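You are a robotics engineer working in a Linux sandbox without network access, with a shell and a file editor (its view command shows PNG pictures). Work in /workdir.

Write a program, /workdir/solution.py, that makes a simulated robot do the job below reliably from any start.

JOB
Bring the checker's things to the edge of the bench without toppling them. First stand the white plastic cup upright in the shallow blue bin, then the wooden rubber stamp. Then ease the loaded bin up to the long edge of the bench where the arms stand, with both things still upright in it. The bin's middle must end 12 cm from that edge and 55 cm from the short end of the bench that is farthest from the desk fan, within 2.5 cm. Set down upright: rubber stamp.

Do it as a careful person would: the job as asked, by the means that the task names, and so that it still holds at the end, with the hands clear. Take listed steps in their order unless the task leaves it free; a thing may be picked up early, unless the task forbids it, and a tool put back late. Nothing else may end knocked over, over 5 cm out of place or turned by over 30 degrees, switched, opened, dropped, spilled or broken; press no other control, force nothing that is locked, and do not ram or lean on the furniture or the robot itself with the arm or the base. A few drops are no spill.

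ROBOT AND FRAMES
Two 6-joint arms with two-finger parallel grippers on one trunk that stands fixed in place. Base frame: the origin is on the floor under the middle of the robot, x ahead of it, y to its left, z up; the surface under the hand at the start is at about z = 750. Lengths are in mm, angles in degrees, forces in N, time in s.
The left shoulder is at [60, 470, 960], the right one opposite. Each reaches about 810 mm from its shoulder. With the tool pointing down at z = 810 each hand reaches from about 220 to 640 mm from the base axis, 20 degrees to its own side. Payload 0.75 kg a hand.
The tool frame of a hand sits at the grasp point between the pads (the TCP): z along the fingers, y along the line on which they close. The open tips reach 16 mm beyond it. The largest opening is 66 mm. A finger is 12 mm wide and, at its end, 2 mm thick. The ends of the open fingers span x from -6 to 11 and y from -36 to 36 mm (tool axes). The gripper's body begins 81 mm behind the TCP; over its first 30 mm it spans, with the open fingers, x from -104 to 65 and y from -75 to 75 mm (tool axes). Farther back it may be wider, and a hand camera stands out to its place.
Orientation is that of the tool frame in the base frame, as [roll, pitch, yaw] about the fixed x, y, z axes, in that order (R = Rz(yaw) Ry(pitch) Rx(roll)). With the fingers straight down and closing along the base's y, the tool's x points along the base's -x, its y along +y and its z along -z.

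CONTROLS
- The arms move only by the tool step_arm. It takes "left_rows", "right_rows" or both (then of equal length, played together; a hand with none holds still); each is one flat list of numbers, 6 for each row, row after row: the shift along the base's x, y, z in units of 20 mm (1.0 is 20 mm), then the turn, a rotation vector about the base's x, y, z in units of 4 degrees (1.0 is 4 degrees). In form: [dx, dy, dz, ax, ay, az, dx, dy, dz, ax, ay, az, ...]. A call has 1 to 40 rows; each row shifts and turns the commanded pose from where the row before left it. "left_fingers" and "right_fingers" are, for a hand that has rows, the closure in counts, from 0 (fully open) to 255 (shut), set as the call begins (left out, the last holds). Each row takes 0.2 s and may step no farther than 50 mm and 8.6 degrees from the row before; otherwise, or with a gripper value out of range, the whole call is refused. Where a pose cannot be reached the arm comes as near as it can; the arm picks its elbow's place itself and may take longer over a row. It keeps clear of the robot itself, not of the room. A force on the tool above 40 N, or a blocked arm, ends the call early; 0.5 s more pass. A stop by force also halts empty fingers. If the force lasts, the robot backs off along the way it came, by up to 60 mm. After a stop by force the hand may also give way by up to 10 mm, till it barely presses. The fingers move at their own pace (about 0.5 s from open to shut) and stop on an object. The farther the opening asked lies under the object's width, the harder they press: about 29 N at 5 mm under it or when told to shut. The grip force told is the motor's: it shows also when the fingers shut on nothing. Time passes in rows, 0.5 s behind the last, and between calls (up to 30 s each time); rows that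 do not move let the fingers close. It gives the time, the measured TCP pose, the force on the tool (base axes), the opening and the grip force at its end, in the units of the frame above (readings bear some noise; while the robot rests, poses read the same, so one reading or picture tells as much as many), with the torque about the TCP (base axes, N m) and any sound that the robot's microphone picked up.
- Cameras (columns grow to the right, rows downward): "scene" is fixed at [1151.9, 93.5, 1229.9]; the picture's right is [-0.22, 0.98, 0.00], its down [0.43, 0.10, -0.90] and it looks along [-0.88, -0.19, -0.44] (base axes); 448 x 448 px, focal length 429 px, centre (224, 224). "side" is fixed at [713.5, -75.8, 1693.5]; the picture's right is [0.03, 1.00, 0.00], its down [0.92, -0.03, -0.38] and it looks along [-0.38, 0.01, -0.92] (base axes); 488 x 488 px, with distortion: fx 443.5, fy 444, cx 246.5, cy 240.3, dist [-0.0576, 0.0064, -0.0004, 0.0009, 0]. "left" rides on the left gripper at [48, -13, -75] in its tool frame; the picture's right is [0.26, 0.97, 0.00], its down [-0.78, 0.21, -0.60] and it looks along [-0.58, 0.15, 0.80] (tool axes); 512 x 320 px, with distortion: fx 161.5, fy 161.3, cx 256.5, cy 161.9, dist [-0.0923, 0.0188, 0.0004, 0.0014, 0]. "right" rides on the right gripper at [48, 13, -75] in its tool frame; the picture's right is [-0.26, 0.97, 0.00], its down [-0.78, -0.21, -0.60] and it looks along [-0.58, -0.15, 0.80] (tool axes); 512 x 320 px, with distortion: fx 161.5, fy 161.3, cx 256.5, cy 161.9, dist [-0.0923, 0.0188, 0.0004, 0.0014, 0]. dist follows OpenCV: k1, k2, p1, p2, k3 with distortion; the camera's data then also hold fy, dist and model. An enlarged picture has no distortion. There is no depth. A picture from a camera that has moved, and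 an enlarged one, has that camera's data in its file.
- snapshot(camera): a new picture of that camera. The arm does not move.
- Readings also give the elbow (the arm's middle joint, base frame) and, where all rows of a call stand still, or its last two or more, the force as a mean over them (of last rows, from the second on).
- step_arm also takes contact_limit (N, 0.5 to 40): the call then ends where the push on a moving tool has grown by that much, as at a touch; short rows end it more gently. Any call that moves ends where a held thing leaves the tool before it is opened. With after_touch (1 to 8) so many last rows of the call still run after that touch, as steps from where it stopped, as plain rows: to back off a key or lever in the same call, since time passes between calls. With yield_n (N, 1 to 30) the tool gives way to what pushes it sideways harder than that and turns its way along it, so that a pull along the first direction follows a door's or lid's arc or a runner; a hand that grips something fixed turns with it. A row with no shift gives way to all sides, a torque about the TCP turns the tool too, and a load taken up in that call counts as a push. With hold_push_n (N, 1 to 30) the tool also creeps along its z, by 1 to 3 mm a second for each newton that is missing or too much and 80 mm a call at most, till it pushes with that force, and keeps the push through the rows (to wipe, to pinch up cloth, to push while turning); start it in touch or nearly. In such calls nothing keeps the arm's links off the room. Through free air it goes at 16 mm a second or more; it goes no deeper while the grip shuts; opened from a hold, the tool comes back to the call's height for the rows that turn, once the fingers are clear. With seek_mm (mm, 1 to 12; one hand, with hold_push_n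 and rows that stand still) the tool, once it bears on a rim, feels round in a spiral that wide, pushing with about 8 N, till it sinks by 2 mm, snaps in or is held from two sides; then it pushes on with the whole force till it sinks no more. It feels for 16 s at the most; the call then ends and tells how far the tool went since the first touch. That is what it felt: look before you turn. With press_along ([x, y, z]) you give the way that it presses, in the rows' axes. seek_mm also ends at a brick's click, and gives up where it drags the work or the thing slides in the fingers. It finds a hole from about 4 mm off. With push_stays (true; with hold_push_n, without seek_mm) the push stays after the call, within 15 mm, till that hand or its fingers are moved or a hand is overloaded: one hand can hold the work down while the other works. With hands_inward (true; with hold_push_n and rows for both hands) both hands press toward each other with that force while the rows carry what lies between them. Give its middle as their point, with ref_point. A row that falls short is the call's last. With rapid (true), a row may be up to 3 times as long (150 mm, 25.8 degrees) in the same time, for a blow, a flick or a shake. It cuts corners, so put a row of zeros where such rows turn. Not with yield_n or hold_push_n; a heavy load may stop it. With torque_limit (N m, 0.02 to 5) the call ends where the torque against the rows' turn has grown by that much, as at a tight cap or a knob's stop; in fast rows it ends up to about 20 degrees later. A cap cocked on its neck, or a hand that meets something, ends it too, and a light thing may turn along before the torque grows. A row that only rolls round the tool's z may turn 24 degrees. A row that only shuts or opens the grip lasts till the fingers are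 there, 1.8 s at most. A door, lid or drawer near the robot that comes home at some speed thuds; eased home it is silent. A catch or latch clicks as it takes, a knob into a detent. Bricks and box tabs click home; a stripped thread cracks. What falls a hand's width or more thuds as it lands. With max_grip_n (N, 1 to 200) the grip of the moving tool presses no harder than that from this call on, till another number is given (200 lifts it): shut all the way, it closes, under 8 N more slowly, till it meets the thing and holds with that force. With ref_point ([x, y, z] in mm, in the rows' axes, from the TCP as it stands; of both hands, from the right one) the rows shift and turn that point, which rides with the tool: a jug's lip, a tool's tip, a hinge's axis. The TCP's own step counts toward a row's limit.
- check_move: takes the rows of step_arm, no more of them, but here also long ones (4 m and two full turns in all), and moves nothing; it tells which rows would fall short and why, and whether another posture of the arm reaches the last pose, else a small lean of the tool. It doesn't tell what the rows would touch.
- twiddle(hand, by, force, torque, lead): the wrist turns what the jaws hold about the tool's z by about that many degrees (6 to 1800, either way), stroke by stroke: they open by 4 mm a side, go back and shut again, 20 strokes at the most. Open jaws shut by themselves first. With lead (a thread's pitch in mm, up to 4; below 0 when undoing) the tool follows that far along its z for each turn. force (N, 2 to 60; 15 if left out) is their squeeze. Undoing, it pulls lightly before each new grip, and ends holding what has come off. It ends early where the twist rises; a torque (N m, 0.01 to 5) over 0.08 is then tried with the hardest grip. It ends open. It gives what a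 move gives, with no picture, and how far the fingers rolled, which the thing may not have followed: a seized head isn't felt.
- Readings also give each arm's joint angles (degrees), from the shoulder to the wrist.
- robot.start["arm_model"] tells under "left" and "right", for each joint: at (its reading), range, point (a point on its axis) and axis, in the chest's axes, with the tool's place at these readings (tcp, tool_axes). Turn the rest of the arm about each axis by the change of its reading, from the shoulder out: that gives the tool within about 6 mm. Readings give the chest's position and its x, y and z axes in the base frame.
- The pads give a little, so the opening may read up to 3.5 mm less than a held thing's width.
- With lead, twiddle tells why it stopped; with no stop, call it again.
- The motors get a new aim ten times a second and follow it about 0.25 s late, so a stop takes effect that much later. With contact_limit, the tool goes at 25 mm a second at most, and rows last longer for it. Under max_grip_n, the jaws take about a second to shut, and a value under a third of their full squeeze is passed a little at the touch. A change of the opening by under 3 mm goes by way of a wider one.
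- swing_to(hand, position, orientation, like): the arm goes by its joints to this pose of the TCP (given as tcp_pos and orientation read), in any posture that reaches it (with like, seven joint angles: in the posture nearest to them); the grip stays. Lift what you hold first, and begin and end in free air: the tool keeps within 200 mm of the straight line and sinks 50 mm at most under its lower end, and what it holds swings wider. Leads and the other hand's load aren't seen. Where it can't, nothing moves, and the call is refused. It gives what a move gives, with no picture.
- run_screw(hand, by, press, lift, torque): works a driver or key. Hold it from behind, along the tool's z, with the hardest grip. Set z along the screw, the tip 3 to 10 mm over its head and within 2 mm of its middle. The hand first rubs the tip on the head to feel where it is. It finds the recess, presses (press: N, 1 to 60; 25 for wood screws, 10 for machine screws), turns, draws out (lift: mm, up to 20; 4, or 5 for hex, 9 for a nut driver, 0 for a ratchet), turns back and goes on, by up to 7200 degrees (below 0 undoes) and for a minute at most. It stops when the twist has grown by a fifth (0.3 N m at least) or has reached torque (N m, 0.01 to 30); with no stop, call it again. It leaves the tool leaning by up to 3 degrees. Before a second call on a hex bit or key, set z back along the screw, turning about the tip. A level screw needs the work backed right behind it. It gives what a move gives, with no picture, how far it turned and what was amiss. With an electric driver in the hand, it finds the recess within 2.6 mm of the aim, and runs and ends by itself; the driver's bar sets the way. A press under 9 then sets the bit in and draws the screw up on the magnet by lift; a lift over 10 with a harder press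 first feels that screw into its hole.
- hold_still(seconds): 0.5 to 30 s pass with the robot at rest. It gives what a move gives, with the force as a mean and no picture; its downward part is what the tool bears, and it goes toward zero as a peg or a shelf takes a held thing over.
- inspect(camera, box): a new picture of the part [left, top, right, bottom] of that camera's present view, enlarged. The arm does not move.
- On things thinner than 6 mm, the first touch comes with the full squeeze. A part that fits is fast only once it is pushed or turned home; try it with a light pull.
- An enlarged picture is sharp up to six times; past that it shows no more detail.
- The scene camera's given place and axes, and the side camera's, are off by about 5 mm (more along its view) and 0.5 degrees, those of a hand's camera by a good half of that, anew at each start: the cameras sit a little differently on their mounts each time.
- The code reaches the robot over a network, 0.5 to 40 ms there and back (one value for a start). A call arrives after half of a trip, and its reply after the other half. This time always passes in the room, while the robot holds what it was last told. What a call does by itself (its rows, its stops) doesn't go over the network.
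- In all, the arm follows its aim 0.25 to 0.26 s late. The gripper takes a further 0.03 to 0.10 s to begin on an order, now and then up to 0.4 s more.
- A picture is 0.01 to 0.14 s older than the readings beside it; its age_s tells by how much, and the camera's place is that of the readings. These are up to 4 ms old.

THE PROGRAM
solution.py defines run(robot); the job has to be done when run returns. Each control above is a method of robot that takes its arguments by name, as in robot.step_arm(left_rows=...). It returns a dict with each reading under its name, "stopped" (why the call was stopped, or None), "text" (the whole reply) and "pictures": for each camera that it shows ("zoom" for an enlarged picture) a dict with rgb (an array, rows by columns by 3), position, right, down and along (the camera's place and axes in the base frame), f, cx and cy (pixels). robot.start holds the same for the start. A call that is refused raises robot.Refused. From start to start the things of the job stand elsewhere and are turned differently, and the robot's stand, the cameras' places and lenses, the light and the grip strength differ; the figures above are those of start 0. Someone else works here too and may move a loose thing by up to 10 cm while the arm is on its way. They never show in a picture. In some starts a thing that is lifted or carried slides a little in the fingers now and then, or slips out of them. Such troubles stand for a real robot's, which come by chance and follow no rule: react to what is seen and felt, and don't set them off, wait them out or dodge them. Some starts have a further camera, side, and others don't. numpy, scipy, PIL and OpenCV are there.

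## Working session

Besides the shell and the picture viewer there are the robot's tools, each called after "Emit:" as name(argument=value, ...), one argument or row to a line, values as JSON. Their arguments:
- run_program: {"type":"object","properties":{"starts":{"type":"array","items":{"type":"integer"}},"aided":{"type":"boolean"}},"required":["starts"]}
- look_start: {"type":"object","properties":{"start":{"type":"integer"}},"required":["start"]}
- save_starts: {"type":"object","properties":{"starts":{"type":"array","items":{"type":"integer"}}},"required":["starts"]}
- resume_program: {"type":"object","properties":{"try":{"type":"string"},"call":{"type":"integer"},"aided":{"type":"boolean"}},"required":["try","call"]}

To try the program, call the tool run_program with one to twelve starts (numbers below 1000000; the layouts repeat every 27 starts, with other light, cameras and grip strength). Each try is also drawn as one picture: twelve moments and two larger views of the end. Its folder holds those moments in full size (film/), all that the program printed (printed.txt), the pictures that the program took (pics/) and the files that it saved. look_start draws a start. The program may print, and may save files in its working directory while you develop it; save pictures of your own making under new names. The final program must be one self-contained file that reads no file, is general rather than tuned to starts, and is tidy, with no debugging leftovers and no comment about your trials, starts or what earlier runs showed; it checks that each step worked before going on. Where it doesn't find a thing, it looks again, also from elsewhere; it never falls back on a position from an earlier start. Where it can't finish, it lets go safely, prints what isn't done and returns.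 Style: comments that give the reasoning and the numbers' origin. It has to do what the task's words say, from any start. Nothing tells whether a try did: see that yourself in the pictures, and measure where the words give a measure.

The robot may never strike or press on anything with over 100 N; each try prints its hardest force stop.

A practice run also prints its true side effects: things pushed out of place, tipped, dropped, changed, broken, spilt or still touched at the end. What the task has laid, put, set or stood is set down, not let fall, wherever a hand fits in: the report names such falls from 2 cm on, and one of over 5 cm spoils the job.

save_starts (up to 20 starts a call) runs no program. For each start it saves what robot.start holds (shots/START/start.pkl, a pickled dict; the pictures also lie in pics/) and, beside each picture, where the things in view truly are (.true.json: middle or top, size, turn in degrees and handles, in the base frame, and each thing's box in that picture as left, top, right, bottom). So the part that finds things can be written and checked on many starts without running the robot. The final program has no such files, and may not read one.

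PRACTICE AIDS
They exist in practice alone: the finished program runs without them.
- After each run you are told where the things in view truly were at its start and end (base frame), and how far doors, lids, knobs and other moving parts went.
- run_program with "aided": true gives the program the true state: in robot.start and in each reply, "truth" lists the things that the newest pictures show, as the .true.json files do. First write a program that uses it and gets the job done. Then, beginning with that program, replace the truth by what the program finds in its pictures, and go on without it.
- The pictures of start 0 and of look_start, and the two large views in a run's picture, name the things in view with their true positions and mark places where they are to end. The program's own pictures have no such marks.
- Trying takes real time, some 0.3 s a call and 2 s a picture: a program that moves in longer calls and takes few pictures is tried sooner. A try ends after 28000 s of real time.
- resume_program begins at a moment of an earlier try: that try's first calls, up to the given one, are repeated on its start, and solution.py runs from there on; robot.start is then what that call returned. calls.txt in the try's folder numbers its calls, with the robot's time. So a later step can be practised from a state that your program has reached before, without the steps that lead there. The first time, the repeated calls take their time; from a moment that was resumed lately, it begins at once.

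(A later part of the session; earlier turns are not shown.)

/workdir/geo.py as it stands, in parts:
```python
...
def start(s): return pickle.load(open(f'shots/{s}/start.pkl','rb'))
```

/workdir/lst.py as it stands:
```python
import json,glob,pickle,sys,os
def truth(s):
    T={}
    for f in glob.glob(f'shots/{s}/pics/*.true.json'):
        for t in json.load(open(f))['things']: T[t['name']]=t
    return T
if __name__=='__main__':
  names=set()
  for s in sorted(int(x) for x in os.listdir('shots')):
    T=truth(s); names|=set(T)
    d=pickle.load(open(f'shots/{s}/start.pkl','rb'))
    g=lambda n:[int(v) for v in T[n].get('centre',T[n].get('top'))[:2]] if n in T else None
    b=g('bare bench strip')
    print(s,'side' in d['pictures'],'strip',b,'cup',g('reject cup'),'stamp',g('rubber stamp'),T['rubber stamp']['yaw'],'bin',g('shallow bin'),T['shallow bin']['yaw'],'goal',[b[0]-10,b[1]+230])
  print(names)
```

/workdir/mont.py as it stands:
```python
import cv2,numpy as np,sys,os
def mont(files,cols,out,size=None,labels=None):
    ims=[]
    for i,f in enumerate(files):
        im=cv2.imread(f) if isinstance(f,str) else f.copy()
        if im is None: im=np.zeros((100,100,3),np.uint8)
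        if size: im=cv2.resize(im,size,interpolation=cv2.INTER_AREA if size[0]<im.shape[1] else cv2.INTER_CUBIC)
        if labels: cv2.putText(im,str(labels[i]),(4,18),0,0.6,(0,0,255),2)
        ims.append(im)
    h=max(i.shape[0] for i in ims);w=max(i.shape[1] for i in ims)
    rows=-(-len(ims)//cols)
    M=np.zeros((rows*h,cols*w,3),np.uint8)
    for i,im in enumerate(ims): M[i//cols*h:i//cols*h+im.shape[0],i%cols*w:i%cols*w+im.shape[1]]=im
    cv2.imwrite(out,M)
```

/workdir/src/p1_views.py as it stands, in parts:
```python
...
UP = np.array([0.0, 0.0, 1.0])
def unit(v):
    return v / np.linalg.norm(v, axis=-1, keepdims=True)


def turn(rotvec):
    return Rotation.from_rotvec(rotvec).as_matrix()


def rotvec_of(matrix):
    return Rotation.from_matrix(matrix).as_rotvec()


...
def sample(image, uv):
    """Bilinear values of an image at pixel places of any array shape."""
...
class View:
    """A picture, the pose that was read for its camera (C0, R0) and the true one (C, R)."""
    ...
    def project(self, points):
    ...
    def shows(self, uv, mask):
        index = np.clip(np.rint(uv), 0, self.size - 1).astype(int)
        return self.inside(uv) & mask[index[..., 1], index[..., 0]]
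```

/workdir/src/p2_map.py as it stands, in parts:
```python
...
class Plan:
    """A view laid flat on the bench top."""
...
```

```bash
cd /workdir; cat > t2.py <<'E'
exec(open('src/p1_views.py').read())
import pickle
from mont import mont
np.set_printoptions(precision=2,suppress=True,linewidth=200)
ims=[]
def tool(r,h): return np.array(r[h+'_tcp_pos']),Rotation.from_euler('xyz',r[h+'_orientation'],degrees=True).as_matrix()
for s in (0,1,2,3,19,8):
    d=pickle.load(open(f'shots/{s}/start.pkl','rb'))
    for h in('left','right'):
        v=View(d['pictures'][h],h);p,R=tool(d,h)
        print(s,h,(v.C-p)@R,np.degrees(rotvec_of(R.T@v.R)),v.f,v.centre,v.dist,d[h+'_finger_gap'])
        im=cv2.resize(v.rgb[90:200,160:350,::-1],None,fx=4,fy=4,interpolation=cv2.INTER_CUBIC)
        im=(255*(im/255.)**0.6).astype(np.uint8)
        for y in(-33,33):
            for x in(-6,6):
                u=(v.project(p+R@[x,y,16])-[160,90]+.5)*4-.5
                cv2.circle(im,tuple(np.rint(u).astype(int)),3,(0,0,255) if x>0 else (0,255,0),-1)
        ims.append(im)
mont(ims[:8],2,'v/a.png')
E
python3 t2.py
cat > t3.py <<'E'
exec(open('src/p1_views.py').read())
import pickle
np.set_printoptions(precision=1,suppress=True,linewidth=200)
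J=[0,1,3,4,5,6]
def chain(m,q):
    R=np.eye(3);t=np.zeros(3);P=[];A=[]
    for j in J:
        p=R@m['point'][j]+t;a=R@m['axis'][j];P.append(p);A.append(a)
        r=turn(unit(a)*np.radians(q[j]-m['at'][j]));R=r@R;t=r@(t-p)+p
    return np.array(P)+[0,0,960],np.array(A),R@m['tcp']+t+[0,0,960],R@np.array(m['tool_axes']).T
for s in (0,6,15,19):
    L=pickle.load(open(f'runs/005_start{s}/log.pkl','rb'))
    V=[(View(p,c),r) for n,k,r in L for c,p in r['pictures'].items() if c!='zoom' and not(n=='start' and c in('scene','side'))][:-1]
    for (v,r),(C,R) in zip(V,pickle.load(open(f'v/poses{s}.pkl','rb'))): v.C,v.R=C,R
    for h in('left','right'):
        A=[];b=[];fk=[]
        for v,r in V:
            if v.camera!=h: continue
            P,X,p,R=chain(L[0][2]['arm_model'][h],r[h+'_joint angles']); fk.append(p-r[h+'_tcp_pos'])
            Jm=np.r_[np.cross(X,v.C0-P).T*np.pi/180,X.T*3]
            M=np.zeros((6,6));M[:3,:3]=R;M[3:,3:]=R*3
            G=np.zeros((6,4));G[:3,:3]=np.eye(3);G[:3,3]=np.cross(UP,v.C0)*np.pi/180;G[5,3]=3
            A.append(np.c_[Jm,M,G]);b.append(np.r_[v.C-v.C0,3*np.degrees(rotvec_of(v.R@v.R0.T))])
        A=np.vstack(A);b=np.concatenate(b);sg=np.r_[[3]*6,[3]*3,[.3]*3,[3]*3,.5]
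        x=np.linalg.solve(A.T@A+np.diag(sg**-2.),A.T@b)
        e=(b-A@x).reshape(-1,6)/[1,1,1,3,3,3]
        print(s,h,x,'rms',np.round(e.std(0),2).tolist(),'fk',np.abs(fk).max(0))
E
python3 t3.py
```

```text
0 left [ 48.99 -12.31 -75.32] [-31.13 -24.1   72.49] [161.5 161.3] [256.  161.4] [-0.09  0.02  0.    0.    0.  ] 66.0
0 right [ 48.43  14.13 -75.21] [-25.67 -33.42 100.87] [161.5 161.3] [256.  161.4] [-0.09  0.02  0.    0.    0.  ] 65.8
1 left [ 47.66 -13.18 -75.35] [-31.13 -23.99  72.36] [161.5 161.3] [256.  161.4] [-0.09  0.02  0.    0.    0.  ] 66.0
1 right [ 48.29  11.81 -74.96] [-25.66 -33.38 100.74] [161.5 161.3] [256.  161.4] [-0.09  0.02  0.    0.    0.  ] 66.0
2 left [ 47.56 -12.01 -75.42] [-31.06 -23.95  72.48] [161.5 161.3] [256.  161.4] [-0.09  0.02  0.    0.    0.  ] 66.2
2 right [ 47.3   12.83 -74.99] [-25.56 -33.37 100.75] [161.5 161.3] [256.  161.4] [-0.09  0.02  0.    0.    0.  ] 65.9
3 left [ 48.73 -11.91 -75.39] [-31.21 -24.01  72.42] [161.5 161.3] [256.  161.4] [-0.09  0.02  0.    0.    0.  ] 66.0
3 right [ 48.08  13.24 -74.96] [-25.74 -33.43 100.85] [161.5 161.3] [256.  161.4] [-0.09  0.02  0.    0.    0.  ] 66.2
19 left [ 47.48 -13.4  -75.16] [-31.11 -24.04  72.49] [161.5 161.3] [256.  161.4] [-0.09  0.02  0.    0.    0.  ] 66.0
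19 right [ 48.42  11.98 -74.85] [-25.64 -33.32 100.79] [161.5 161.3] [256.  161.4] [-0.09  0.02  0.    0.    0.  ] 66.1
8 left [ 48.8  -12.66 -75.45] [-31.18 -23.84  72.36] [161.5 161.3] [256.  161.4] [-0.09  0.02  0.    0.    0.  ] 65.9
8 right [ 48.87  13.56 -74.94] [-25.69 -33.27 100.73] [161.5 161.3] [256.  161.4] [-0.09  0.02  0.    0.    0.  ] 66.1
0 left [-1.4 -0.6  0.9  2.9  0.1  1.1 -2.7  0.9  3.4  0.   0.  -0.   1.5 -3.9 -3.8 -0.4] rms [0.52, 0.41, 0.82, 0.1, 0.03, 0.02] fk [0.5 0.8 0.6]
0 right [ 2.2 -0.1 -0.3 -3.8 -3.3 -0.8  0.7 -1.9  0.2  0.1 -0.1  0.  -3.   0.5 -4.9 -0.6] rms [0.81, 1.48, 0.85, 0.24, 0.08, 0.08] fk [0.3 0.4 0.4]
6 left [-0.8 -0.4  0.2  1.9  0.2  2.  -1.7 -0.   1.3 -0.1  0.1 -0.   1.2 -1.8 -2.3 -0.3] rms [0.43, 0.52, 1.01, 0.09, 0.07, 0.06] fk [0.5 0.4 0.3]
6 right [ 0.9 -0.2  0.1 -3.6  0.3 -2.   4.1  0.6  0.4  0.1 -0.2 -0.   0.6  4.7 -3.7  0.3] rms [0.65, 1.25, 0.78, 0.15, 0.11, 0.1] fk [0.3 0.4 0.6]
15 left [ 0.9 -0.6  0.5 -1.8 -1.1  0.6  2.3 -1.1  1.2  0.  -0.2 -0.   0.3  0.9 -3.4 -0.1] rms [0.59, 0.75, 1.12, 0.17, 0.05, 0.04] fk [0.3 0.3 0.7]
15 right [-2.  -0.4  0.3  4.6  2.5 -0.7 -0.4 -1.7  3.3  0.  -0.3  0.   2.9  2.6 -6.1  0.7] rms [0.7, 1.05, 1.07, 0.08, 0.1, 0.08] fk [0.2 0.3 0.6]
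19 left [ 0.1 -0.4  0.5  1.3 -2.3  4.7 -2.4  2.7  4.3  0.   0.1 -0.1 -1.1 -1.1 -5.3  0.2] rms [0.43, 0.62, 0.69, 0.14, 0.05, 0.07] fk [0.4 0.2 0.6]
19 right [-1.  -0.2 -0.1  2.6 -0.4  0.9  3.9  1.4 -2.2 -0.   0.2  0.   0.5  0.4 -2.2  0.1] rms [0.75, 0.59, 0.84, 0.09, 0.04, 0.06] fk [0.4 0.3 0.4]
```

View /workdir/v/a.png

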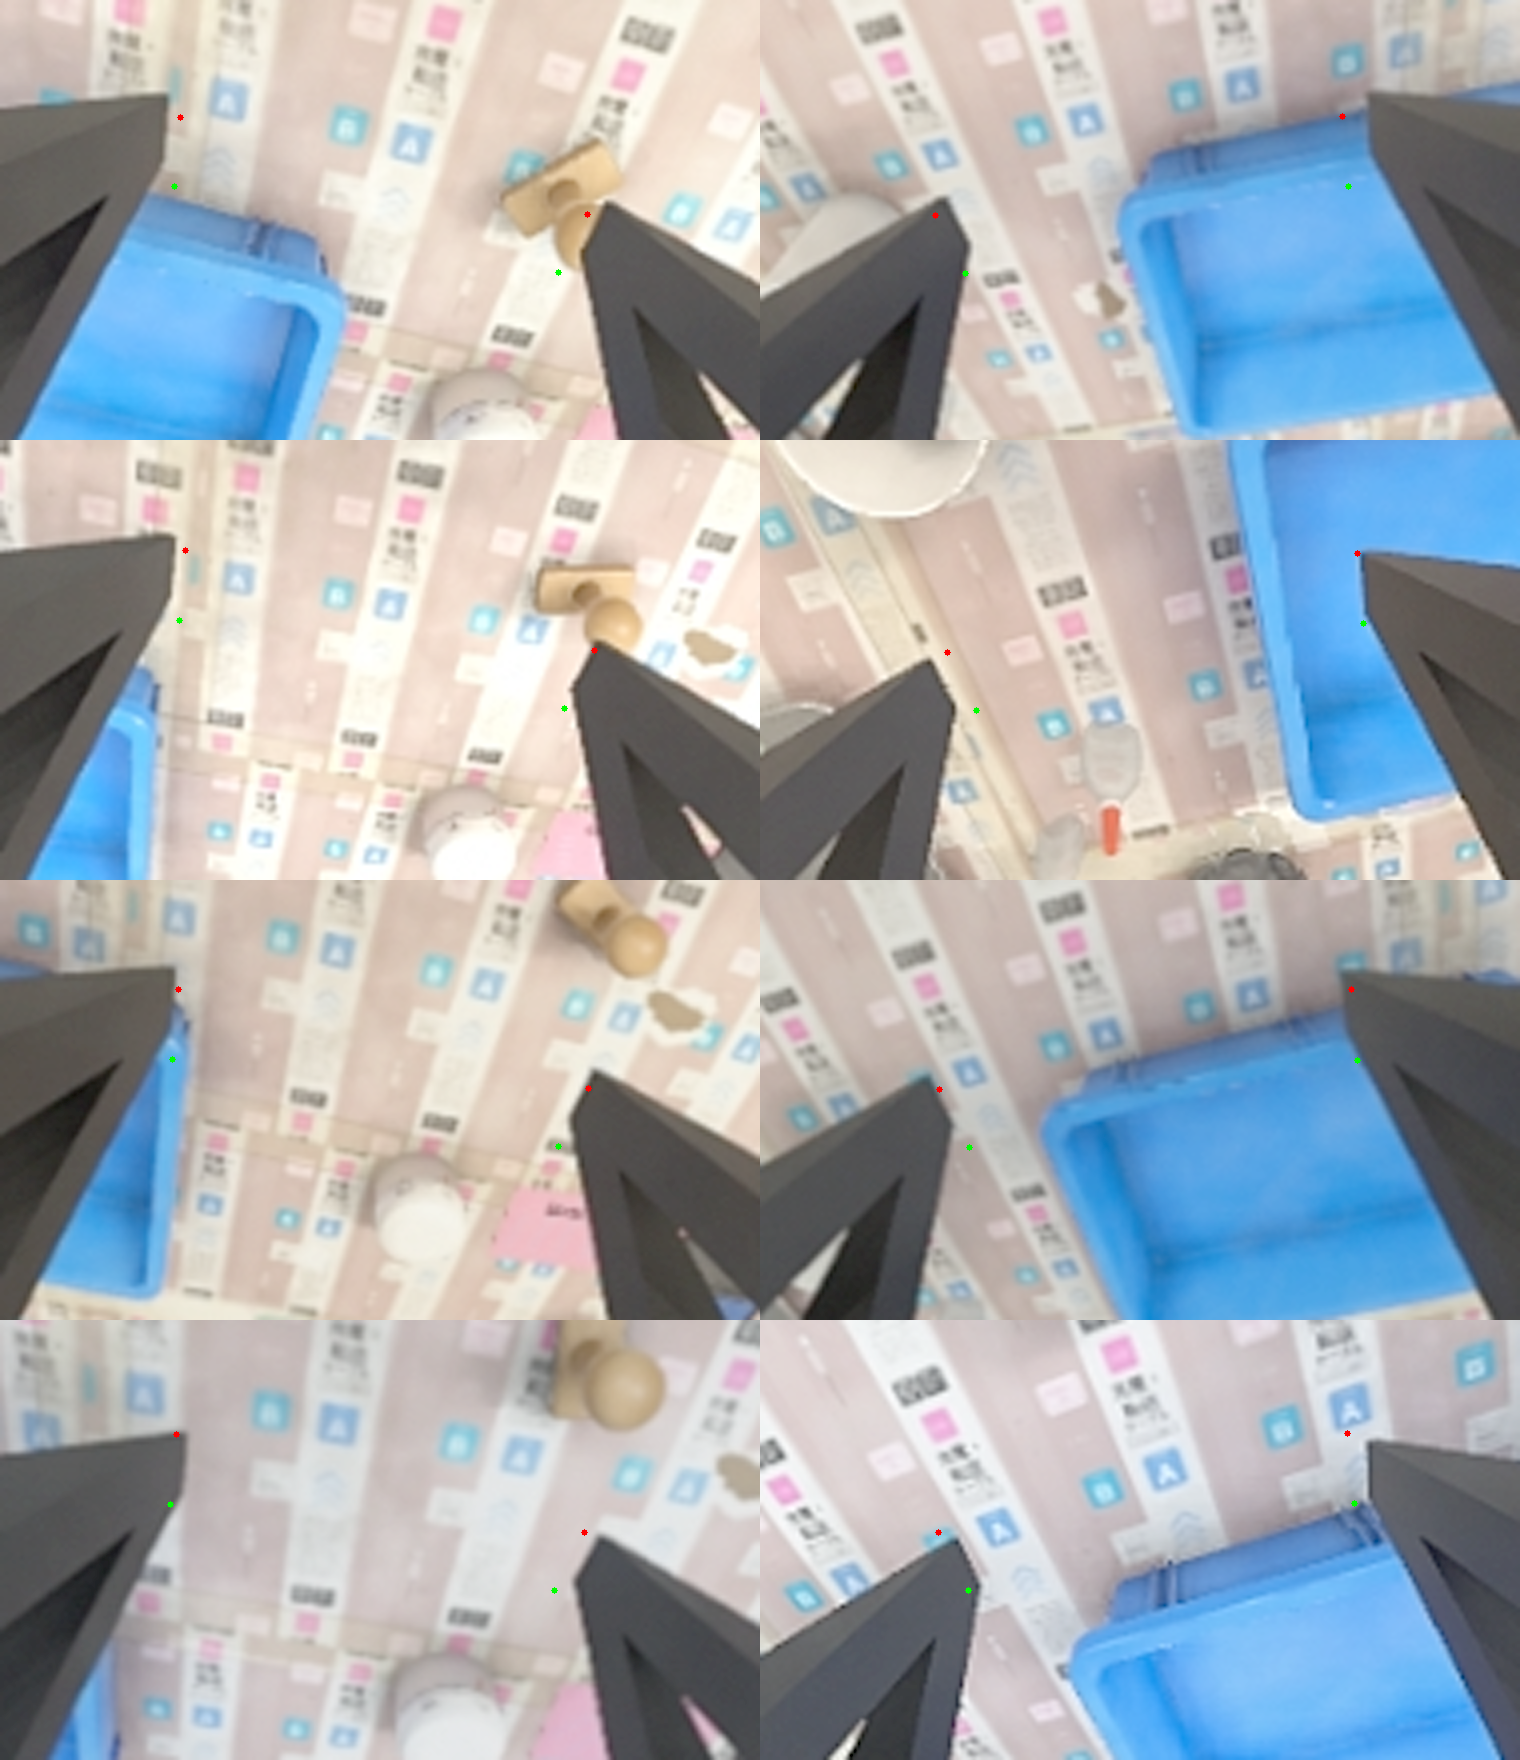

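```bash
cd /workdir; cat > t4.py <<'E'
exec(open('src/p1_views.py').read()+open('src/p2_map.py').read())
import pickle
from mont import mont
ims=[]
for s,c in ((0,'side'),(2,'side'),(12,'scene'),(19,'scene'),(21,'scene'),(1,'right'),(3,'right'),(13,'left')):
    d=pickle.load(open(f'shots/{s}/start.pkl','rb'))
    v=View(d['pictures'][c],c)
    P=Plan(v); X=Plan.POINTS
    m=P.valid&(X[...,0]>300)&(X[...,0]<600)&(abs(X[...,1])<450)
    px=P.rgb[m]; ref=np.median(px,0)
    # white stripes
    l=np.log(px+8); a=l[:,0]-l[:,1]; ok=(px.max(1)<250)&(px.sum(1)>np.percentile(px.sum(1),30))
    print(s,c,ref,np.round(np.percentile(a[ok],[10,25,50,75,90]),3),np.round(np.percentile((l[:,1]-l[:,2])[ok],[10,25,50,75,90]),3),(px.max(1)>=250).mean())
    L=np.log(cv2.GaussianBlur(v.rgb.astype(np.float32),(0,0),.7)+8)-np.log(ref+8)
    A=np.clip(128+900*(L[...,0]-L[...,1]),0,255).astype(np.uint8);B=np.clip(128+400*(L[...,1]-L[...,2]),0,255).astype(np.uint8)
    y0=128 if c!='left' and c!='right' else 0
    ims+=[x[y0:y0+300] for x in(v.rgb[...,::-1].copy(),cv2.cvtColor(A,8),cv2.cvtColor(B,8))]
mont(ims,6,'v/a.png',size=(340,220))
E
python3 t4.py
```

```text
0 side [229. 204. 190.] [0.017 0.04  0.084 0.119 0.138] [-0.004  0.059  0.08   0.094  0.104] 0.10741697770121543
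2 side [199. 195. 195.] [-0.075 -0.05   0.004  0.03   0.066] [-0.061  0.     0.02   0.031  0.063] 0.1005634036206968
12 scene [252. 238. 221.] [-0.041  0.016  0.032  0.073  0.105] [-0.009  0.035  0.06   0.086  0.108] 0.6018720023664138
19 scene [164. 180. 201.] [-0.185 -0.149 -0.097 -0.075 -0.058] [-0.146 -0.101 -0.087 -0.078 -0.055] 0.10480180967559509
21 scene [180. 147. 135.] [0.08  0.106 0.18  0.216 0.227] [0.03  0.072 0.094 0.105 0.114] 0.002025278475790421
1 right [194. 171. 160.] [0.041 0.062 0.11  0.167 0.181] [0.029 0.061 0.082 0.104 0.117] 0.023860887755769104
3 right [193. 182. 185.] [-0.036 -0.017  0.033  0.079  0.091] [-0.043 -0.019 -0.004  0.005  0.016] 0.0006554837171885708
13 left [154. 143. 142.] [-0.034 -0.013  0.022  0.092  0.107] [-0.033  0.004  0.025  0.034  0.047] 0.0
```

View /workdir/v/a.png

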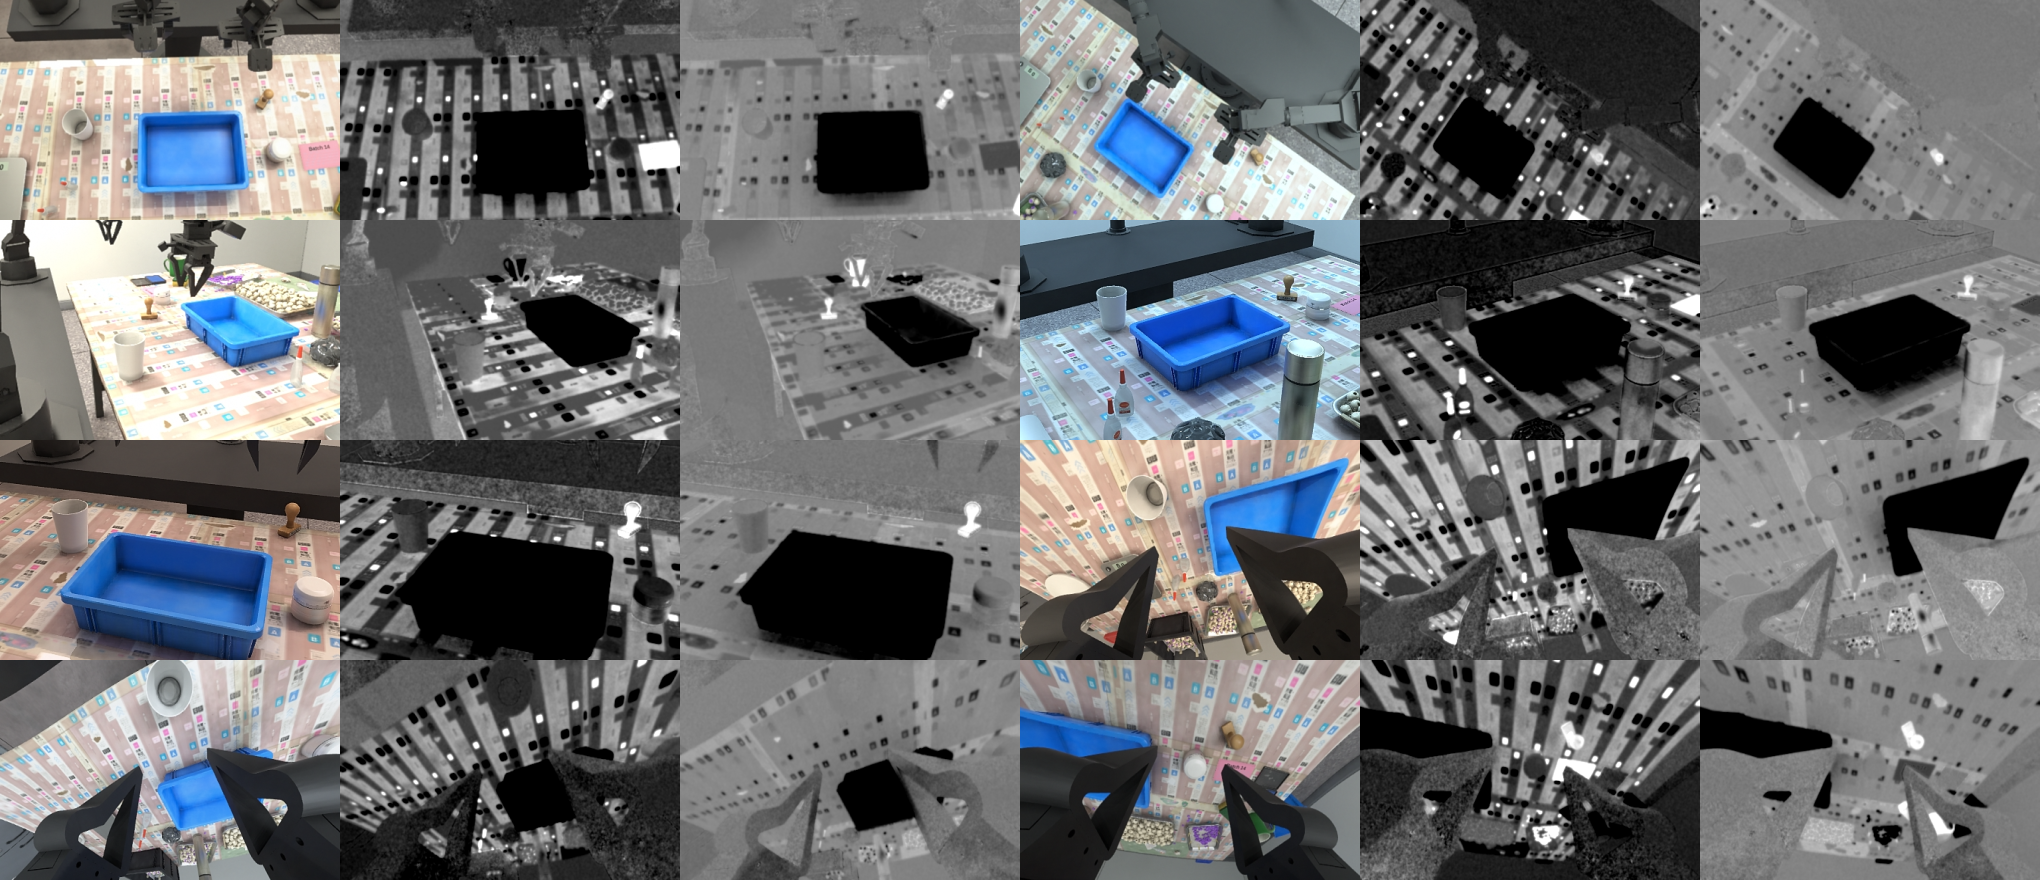

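```bash
cd /workdir; cat > t5.py <<'E'
exec(open('src/p1_views.py').read()+open('src/p2_map.py').read())
import pickle
from mont import mont
np.set_printoptions(precision=3,suppress=True,linewidth=200)
# colour constancy per camera, and cup / stamp colours
from lst import truth
for s in (0,6,15,19):
    L=pickle.load(open(f'runs/005_start{s}/log.pkl','rb'))
    V=[View(p,c) for n,k,r in L for c,p in r['pictures'].items() if c!='zoom' and not(n=='start' and c in('scene','side'))][:-1]
    for v,(C,R) in zip(V,pickle.load(open(f'v/poses{s}.pkl','rb'))): v.C,v.R=C,R
    T=truth(s)
    for cam in('left','right','scene','side'):
      out=[]
      for v in V:
        if v.camera!=cam: continue
        P=Plan(v); X=Plan.POINTS
        m=P.valid&(X[...,0]>260)&(X[...,0]<600)&(abs(X[...,1])<500)
        px=P.rgb[m]; l=np.log(px+8); a=l[:,0]-l[:,1];b=l[:,1]-l[:,2]; ok=(px.max(1)<250)&(px.sum(1)>np.percentile(px.sum(1),30))
        aw=np.percentile(a[ok],20); bw=np.median(b[ok&(abs(a-aw)<.015)])
        o=[aw,bw,np.percentile(a[ok],80)-aw]
        for n,r in(('reject cup',15),('rubber stamp',3)):
            uv=v.project(np.array(T[n]['centre'])+[0,0,22]+np.random.uniform(-r,r,(200,3)))
            g=v.shows(uv,v.free); c=np.log(sample(v.rgb,uv)[g].astype(float)+8)
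            o+=[np.median(c[:,0]-c[:,1])-aw,np.median(c[:,1]-c[:,2])-bw] if g.mean()>.9 else [np.nan]*2
        out.append(o)
      out=np.array(out); print(s,cam,np.nanmean(out,0),np.nanstd(out,0))
E
python3 t5.py 2>/dev/null
cat > t6.py <<'E'
exec(open('src/p1_views.py').read())
import pickle
from mont import mont
from lst import truth
ims=[]
for s,i,n,half in((0,33,'reject cup',55),(0,34,'rubber stamp',45),(15,34,'rubber stamp',45),(6,33,'reject cup',55)):
    L=pickle.load(open(f'runs/005_start{s}/log.pkl','rb'));v=View(L[i][2]['pictures']['zoom'],'scene')
    c=np.array(truth(s)[n]['centre']);d=unit(c-v.C);side=unit(np.cross(d,UP))
    k=5;us=np.arange(-half,half,1/k);zs=np.arange(110,-20,-1/k)
    X=np.r_[c[:2],750]+us[None,:,None]*side+zs[:,None,None]*UP
    im=sample(v.rgb,v.project(X))[...,::-1].copy()
    for z in range(-10,110,10): cv2.line(im,(0,(110-z)*k),(2000,(110-z)*k),(0,0,255) if z==0 else(0,160,0),1)
    for u in range(-50,60,10): cv2.line(im,((u+half)*k,0),((u+half)*k,2000),(0,0,255) if u==0 else(0,160,0),1)
    ims.append(im);print(np.degrees(np.arcsin(d[2])))
mont(ims,4,'v/a.png')
E
python3 t6.py
```

```text
0 left [0.026 0.087 0.096   nan   nan 0.179 0.298] [0.014 0.01  0.018   nan   nan 0.012 0.021]
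-28.091012711719948
-29.963632354624426
-22.15285189123833
-16.917599841259605
```

View /workdir/v/a.png

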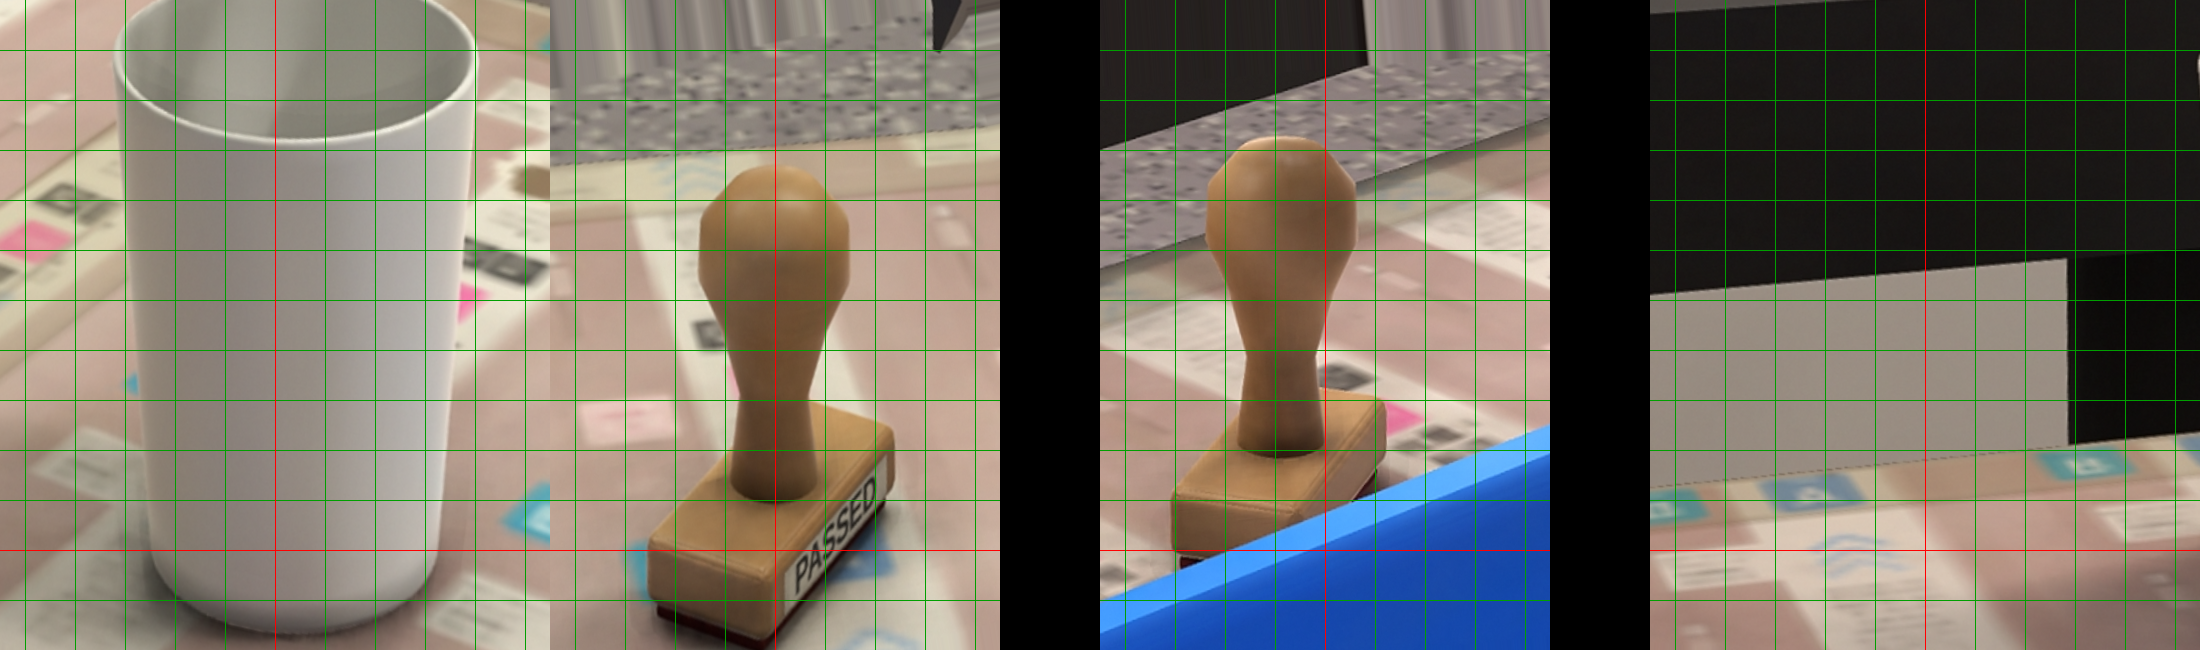

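```bash
cd /workdir; sed -i 's/c=np.log(sample(v.rgb,uv)\[g\].astype(float)+8)/c=np.log(sample(v.rgb,np.clip(uv,-5,600))[g].astype(float)+8)/; s/if g.mean()>.9/if g.mean()>.7/' t5.py; python3 t5.py 2>&1 | grep -v -i -E 'warn|nan(mean|std)|var =' | tail -30
```

```text
0 left [0.026 0.087 0.096   nan   nan 0.18  0.301] [0.014 0.01  0.018   nan   nan 0.011 0.021]
Traceback (most recent call last):
  File "/workdir/t5.py", line 18, in <module>
    px=P.rgb[m]; l=np.log(px+8); a=l[:,0]-l[:,1];b=l[:,1]-l[:,2]; ok=(px.max(1)<250)&(px.sum(1)>np.percentile(px.sum(1),30))
                                                                                                ~~~~~~~~~~~~~^^^^^^^^^^^^^^
IndexError: index -1 is out of bounds for axis 0 with size 0
```

```bash
cd /workdir; sed -i 's/        px=P.rgb\[m\]; l=/        if m.sum()<2000: continue\n        px=P.rgb[m]; l=/; s/if g.mean()>.7/if g.mean()>.3/' t5.py; python3 -W ignore t5.py 2>&1 | tail -30
```

```text
0 left [0.031 0.089 0.103   nan   nan 0.178 0.296] [0.004 0.007 0.005   nan   nan 0.011 0.019]
0 right [0.026 0.067 0.11  0.007 0.012 0.218 0.302] [0.004 0.006 0.004 0.002 0.009 0.004 0.   ]
0 scene [ 0.038  0.084  0.098 -0.001 -0.038  0.227  0.311] [0. 0. 0. 0. 0. 0. 0.]
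0 side [0.028 0.074 0.086 0.005 0.026 0.196 0.31 ] [0. 0. 0. 0. 0. 0. 0.]
6 left [0.083 0.087 0.118   nan   nan 0.19  0.289] [0.005 0.003 0.006   nan   nan 0.016 0.026]
6 right [0.041 0.078 0.11  0.02  0.009 0.257 0.356] [0.003 0.006 0.003 0.043 0.005 0.    0.   ]
6 scene [ 0.078  0.077  0.115  0.037 -0.032  0.27   0.271] [0. 0. 0. 0. 0. 0. 0.]
6 side [0.078 0.088 0.112 0.001 0.005 0.185 0.268] [0. 0. 0. 0. 0. 0. 0.]
15 left [0.05  0.056 0.112   nan   nan 0.19  0.297] [0.01  0.009 0.01    nan   nan 0.01  0.007]
15 right [0.031 0.052 0.109 0.011 0.019 0.223 0.336] [0.005 0.009 0.007 0.004 0.006 0.003 0.006]
15 scene [0.022 0.025 0.138 0.065 0.032 0.26  0.319] [0. 0. 0. 0. 0. 0. 0.]
15 side [-0.017  0.017  0.104  0.09   0.064  0.156  0.336] [0. 0. 0. 0. 0. 0. 0.]
19 left [0.022 0.021 0.112   nan   nan 0.202 0.282] [0.002 0.002 0.003   nan   nan 0.022 0.037]
19 right [-0.012  0.003  0.102 -0.01   0.001  0.181  0.264] [0.005 0.019 0.013 0.005 0.003 0.    0.003]
19 scene [-0.165 -0.077  0.094  0.006 -0.048  0.219  0.295] [0. 0. 0. 0. 0. 0. 0.]
19 side [ 0.02  -0.005  0.103 -0.013 -0.008  0.194  0.268] [0. 0. 0. 0. 0. 0. 0.]
```

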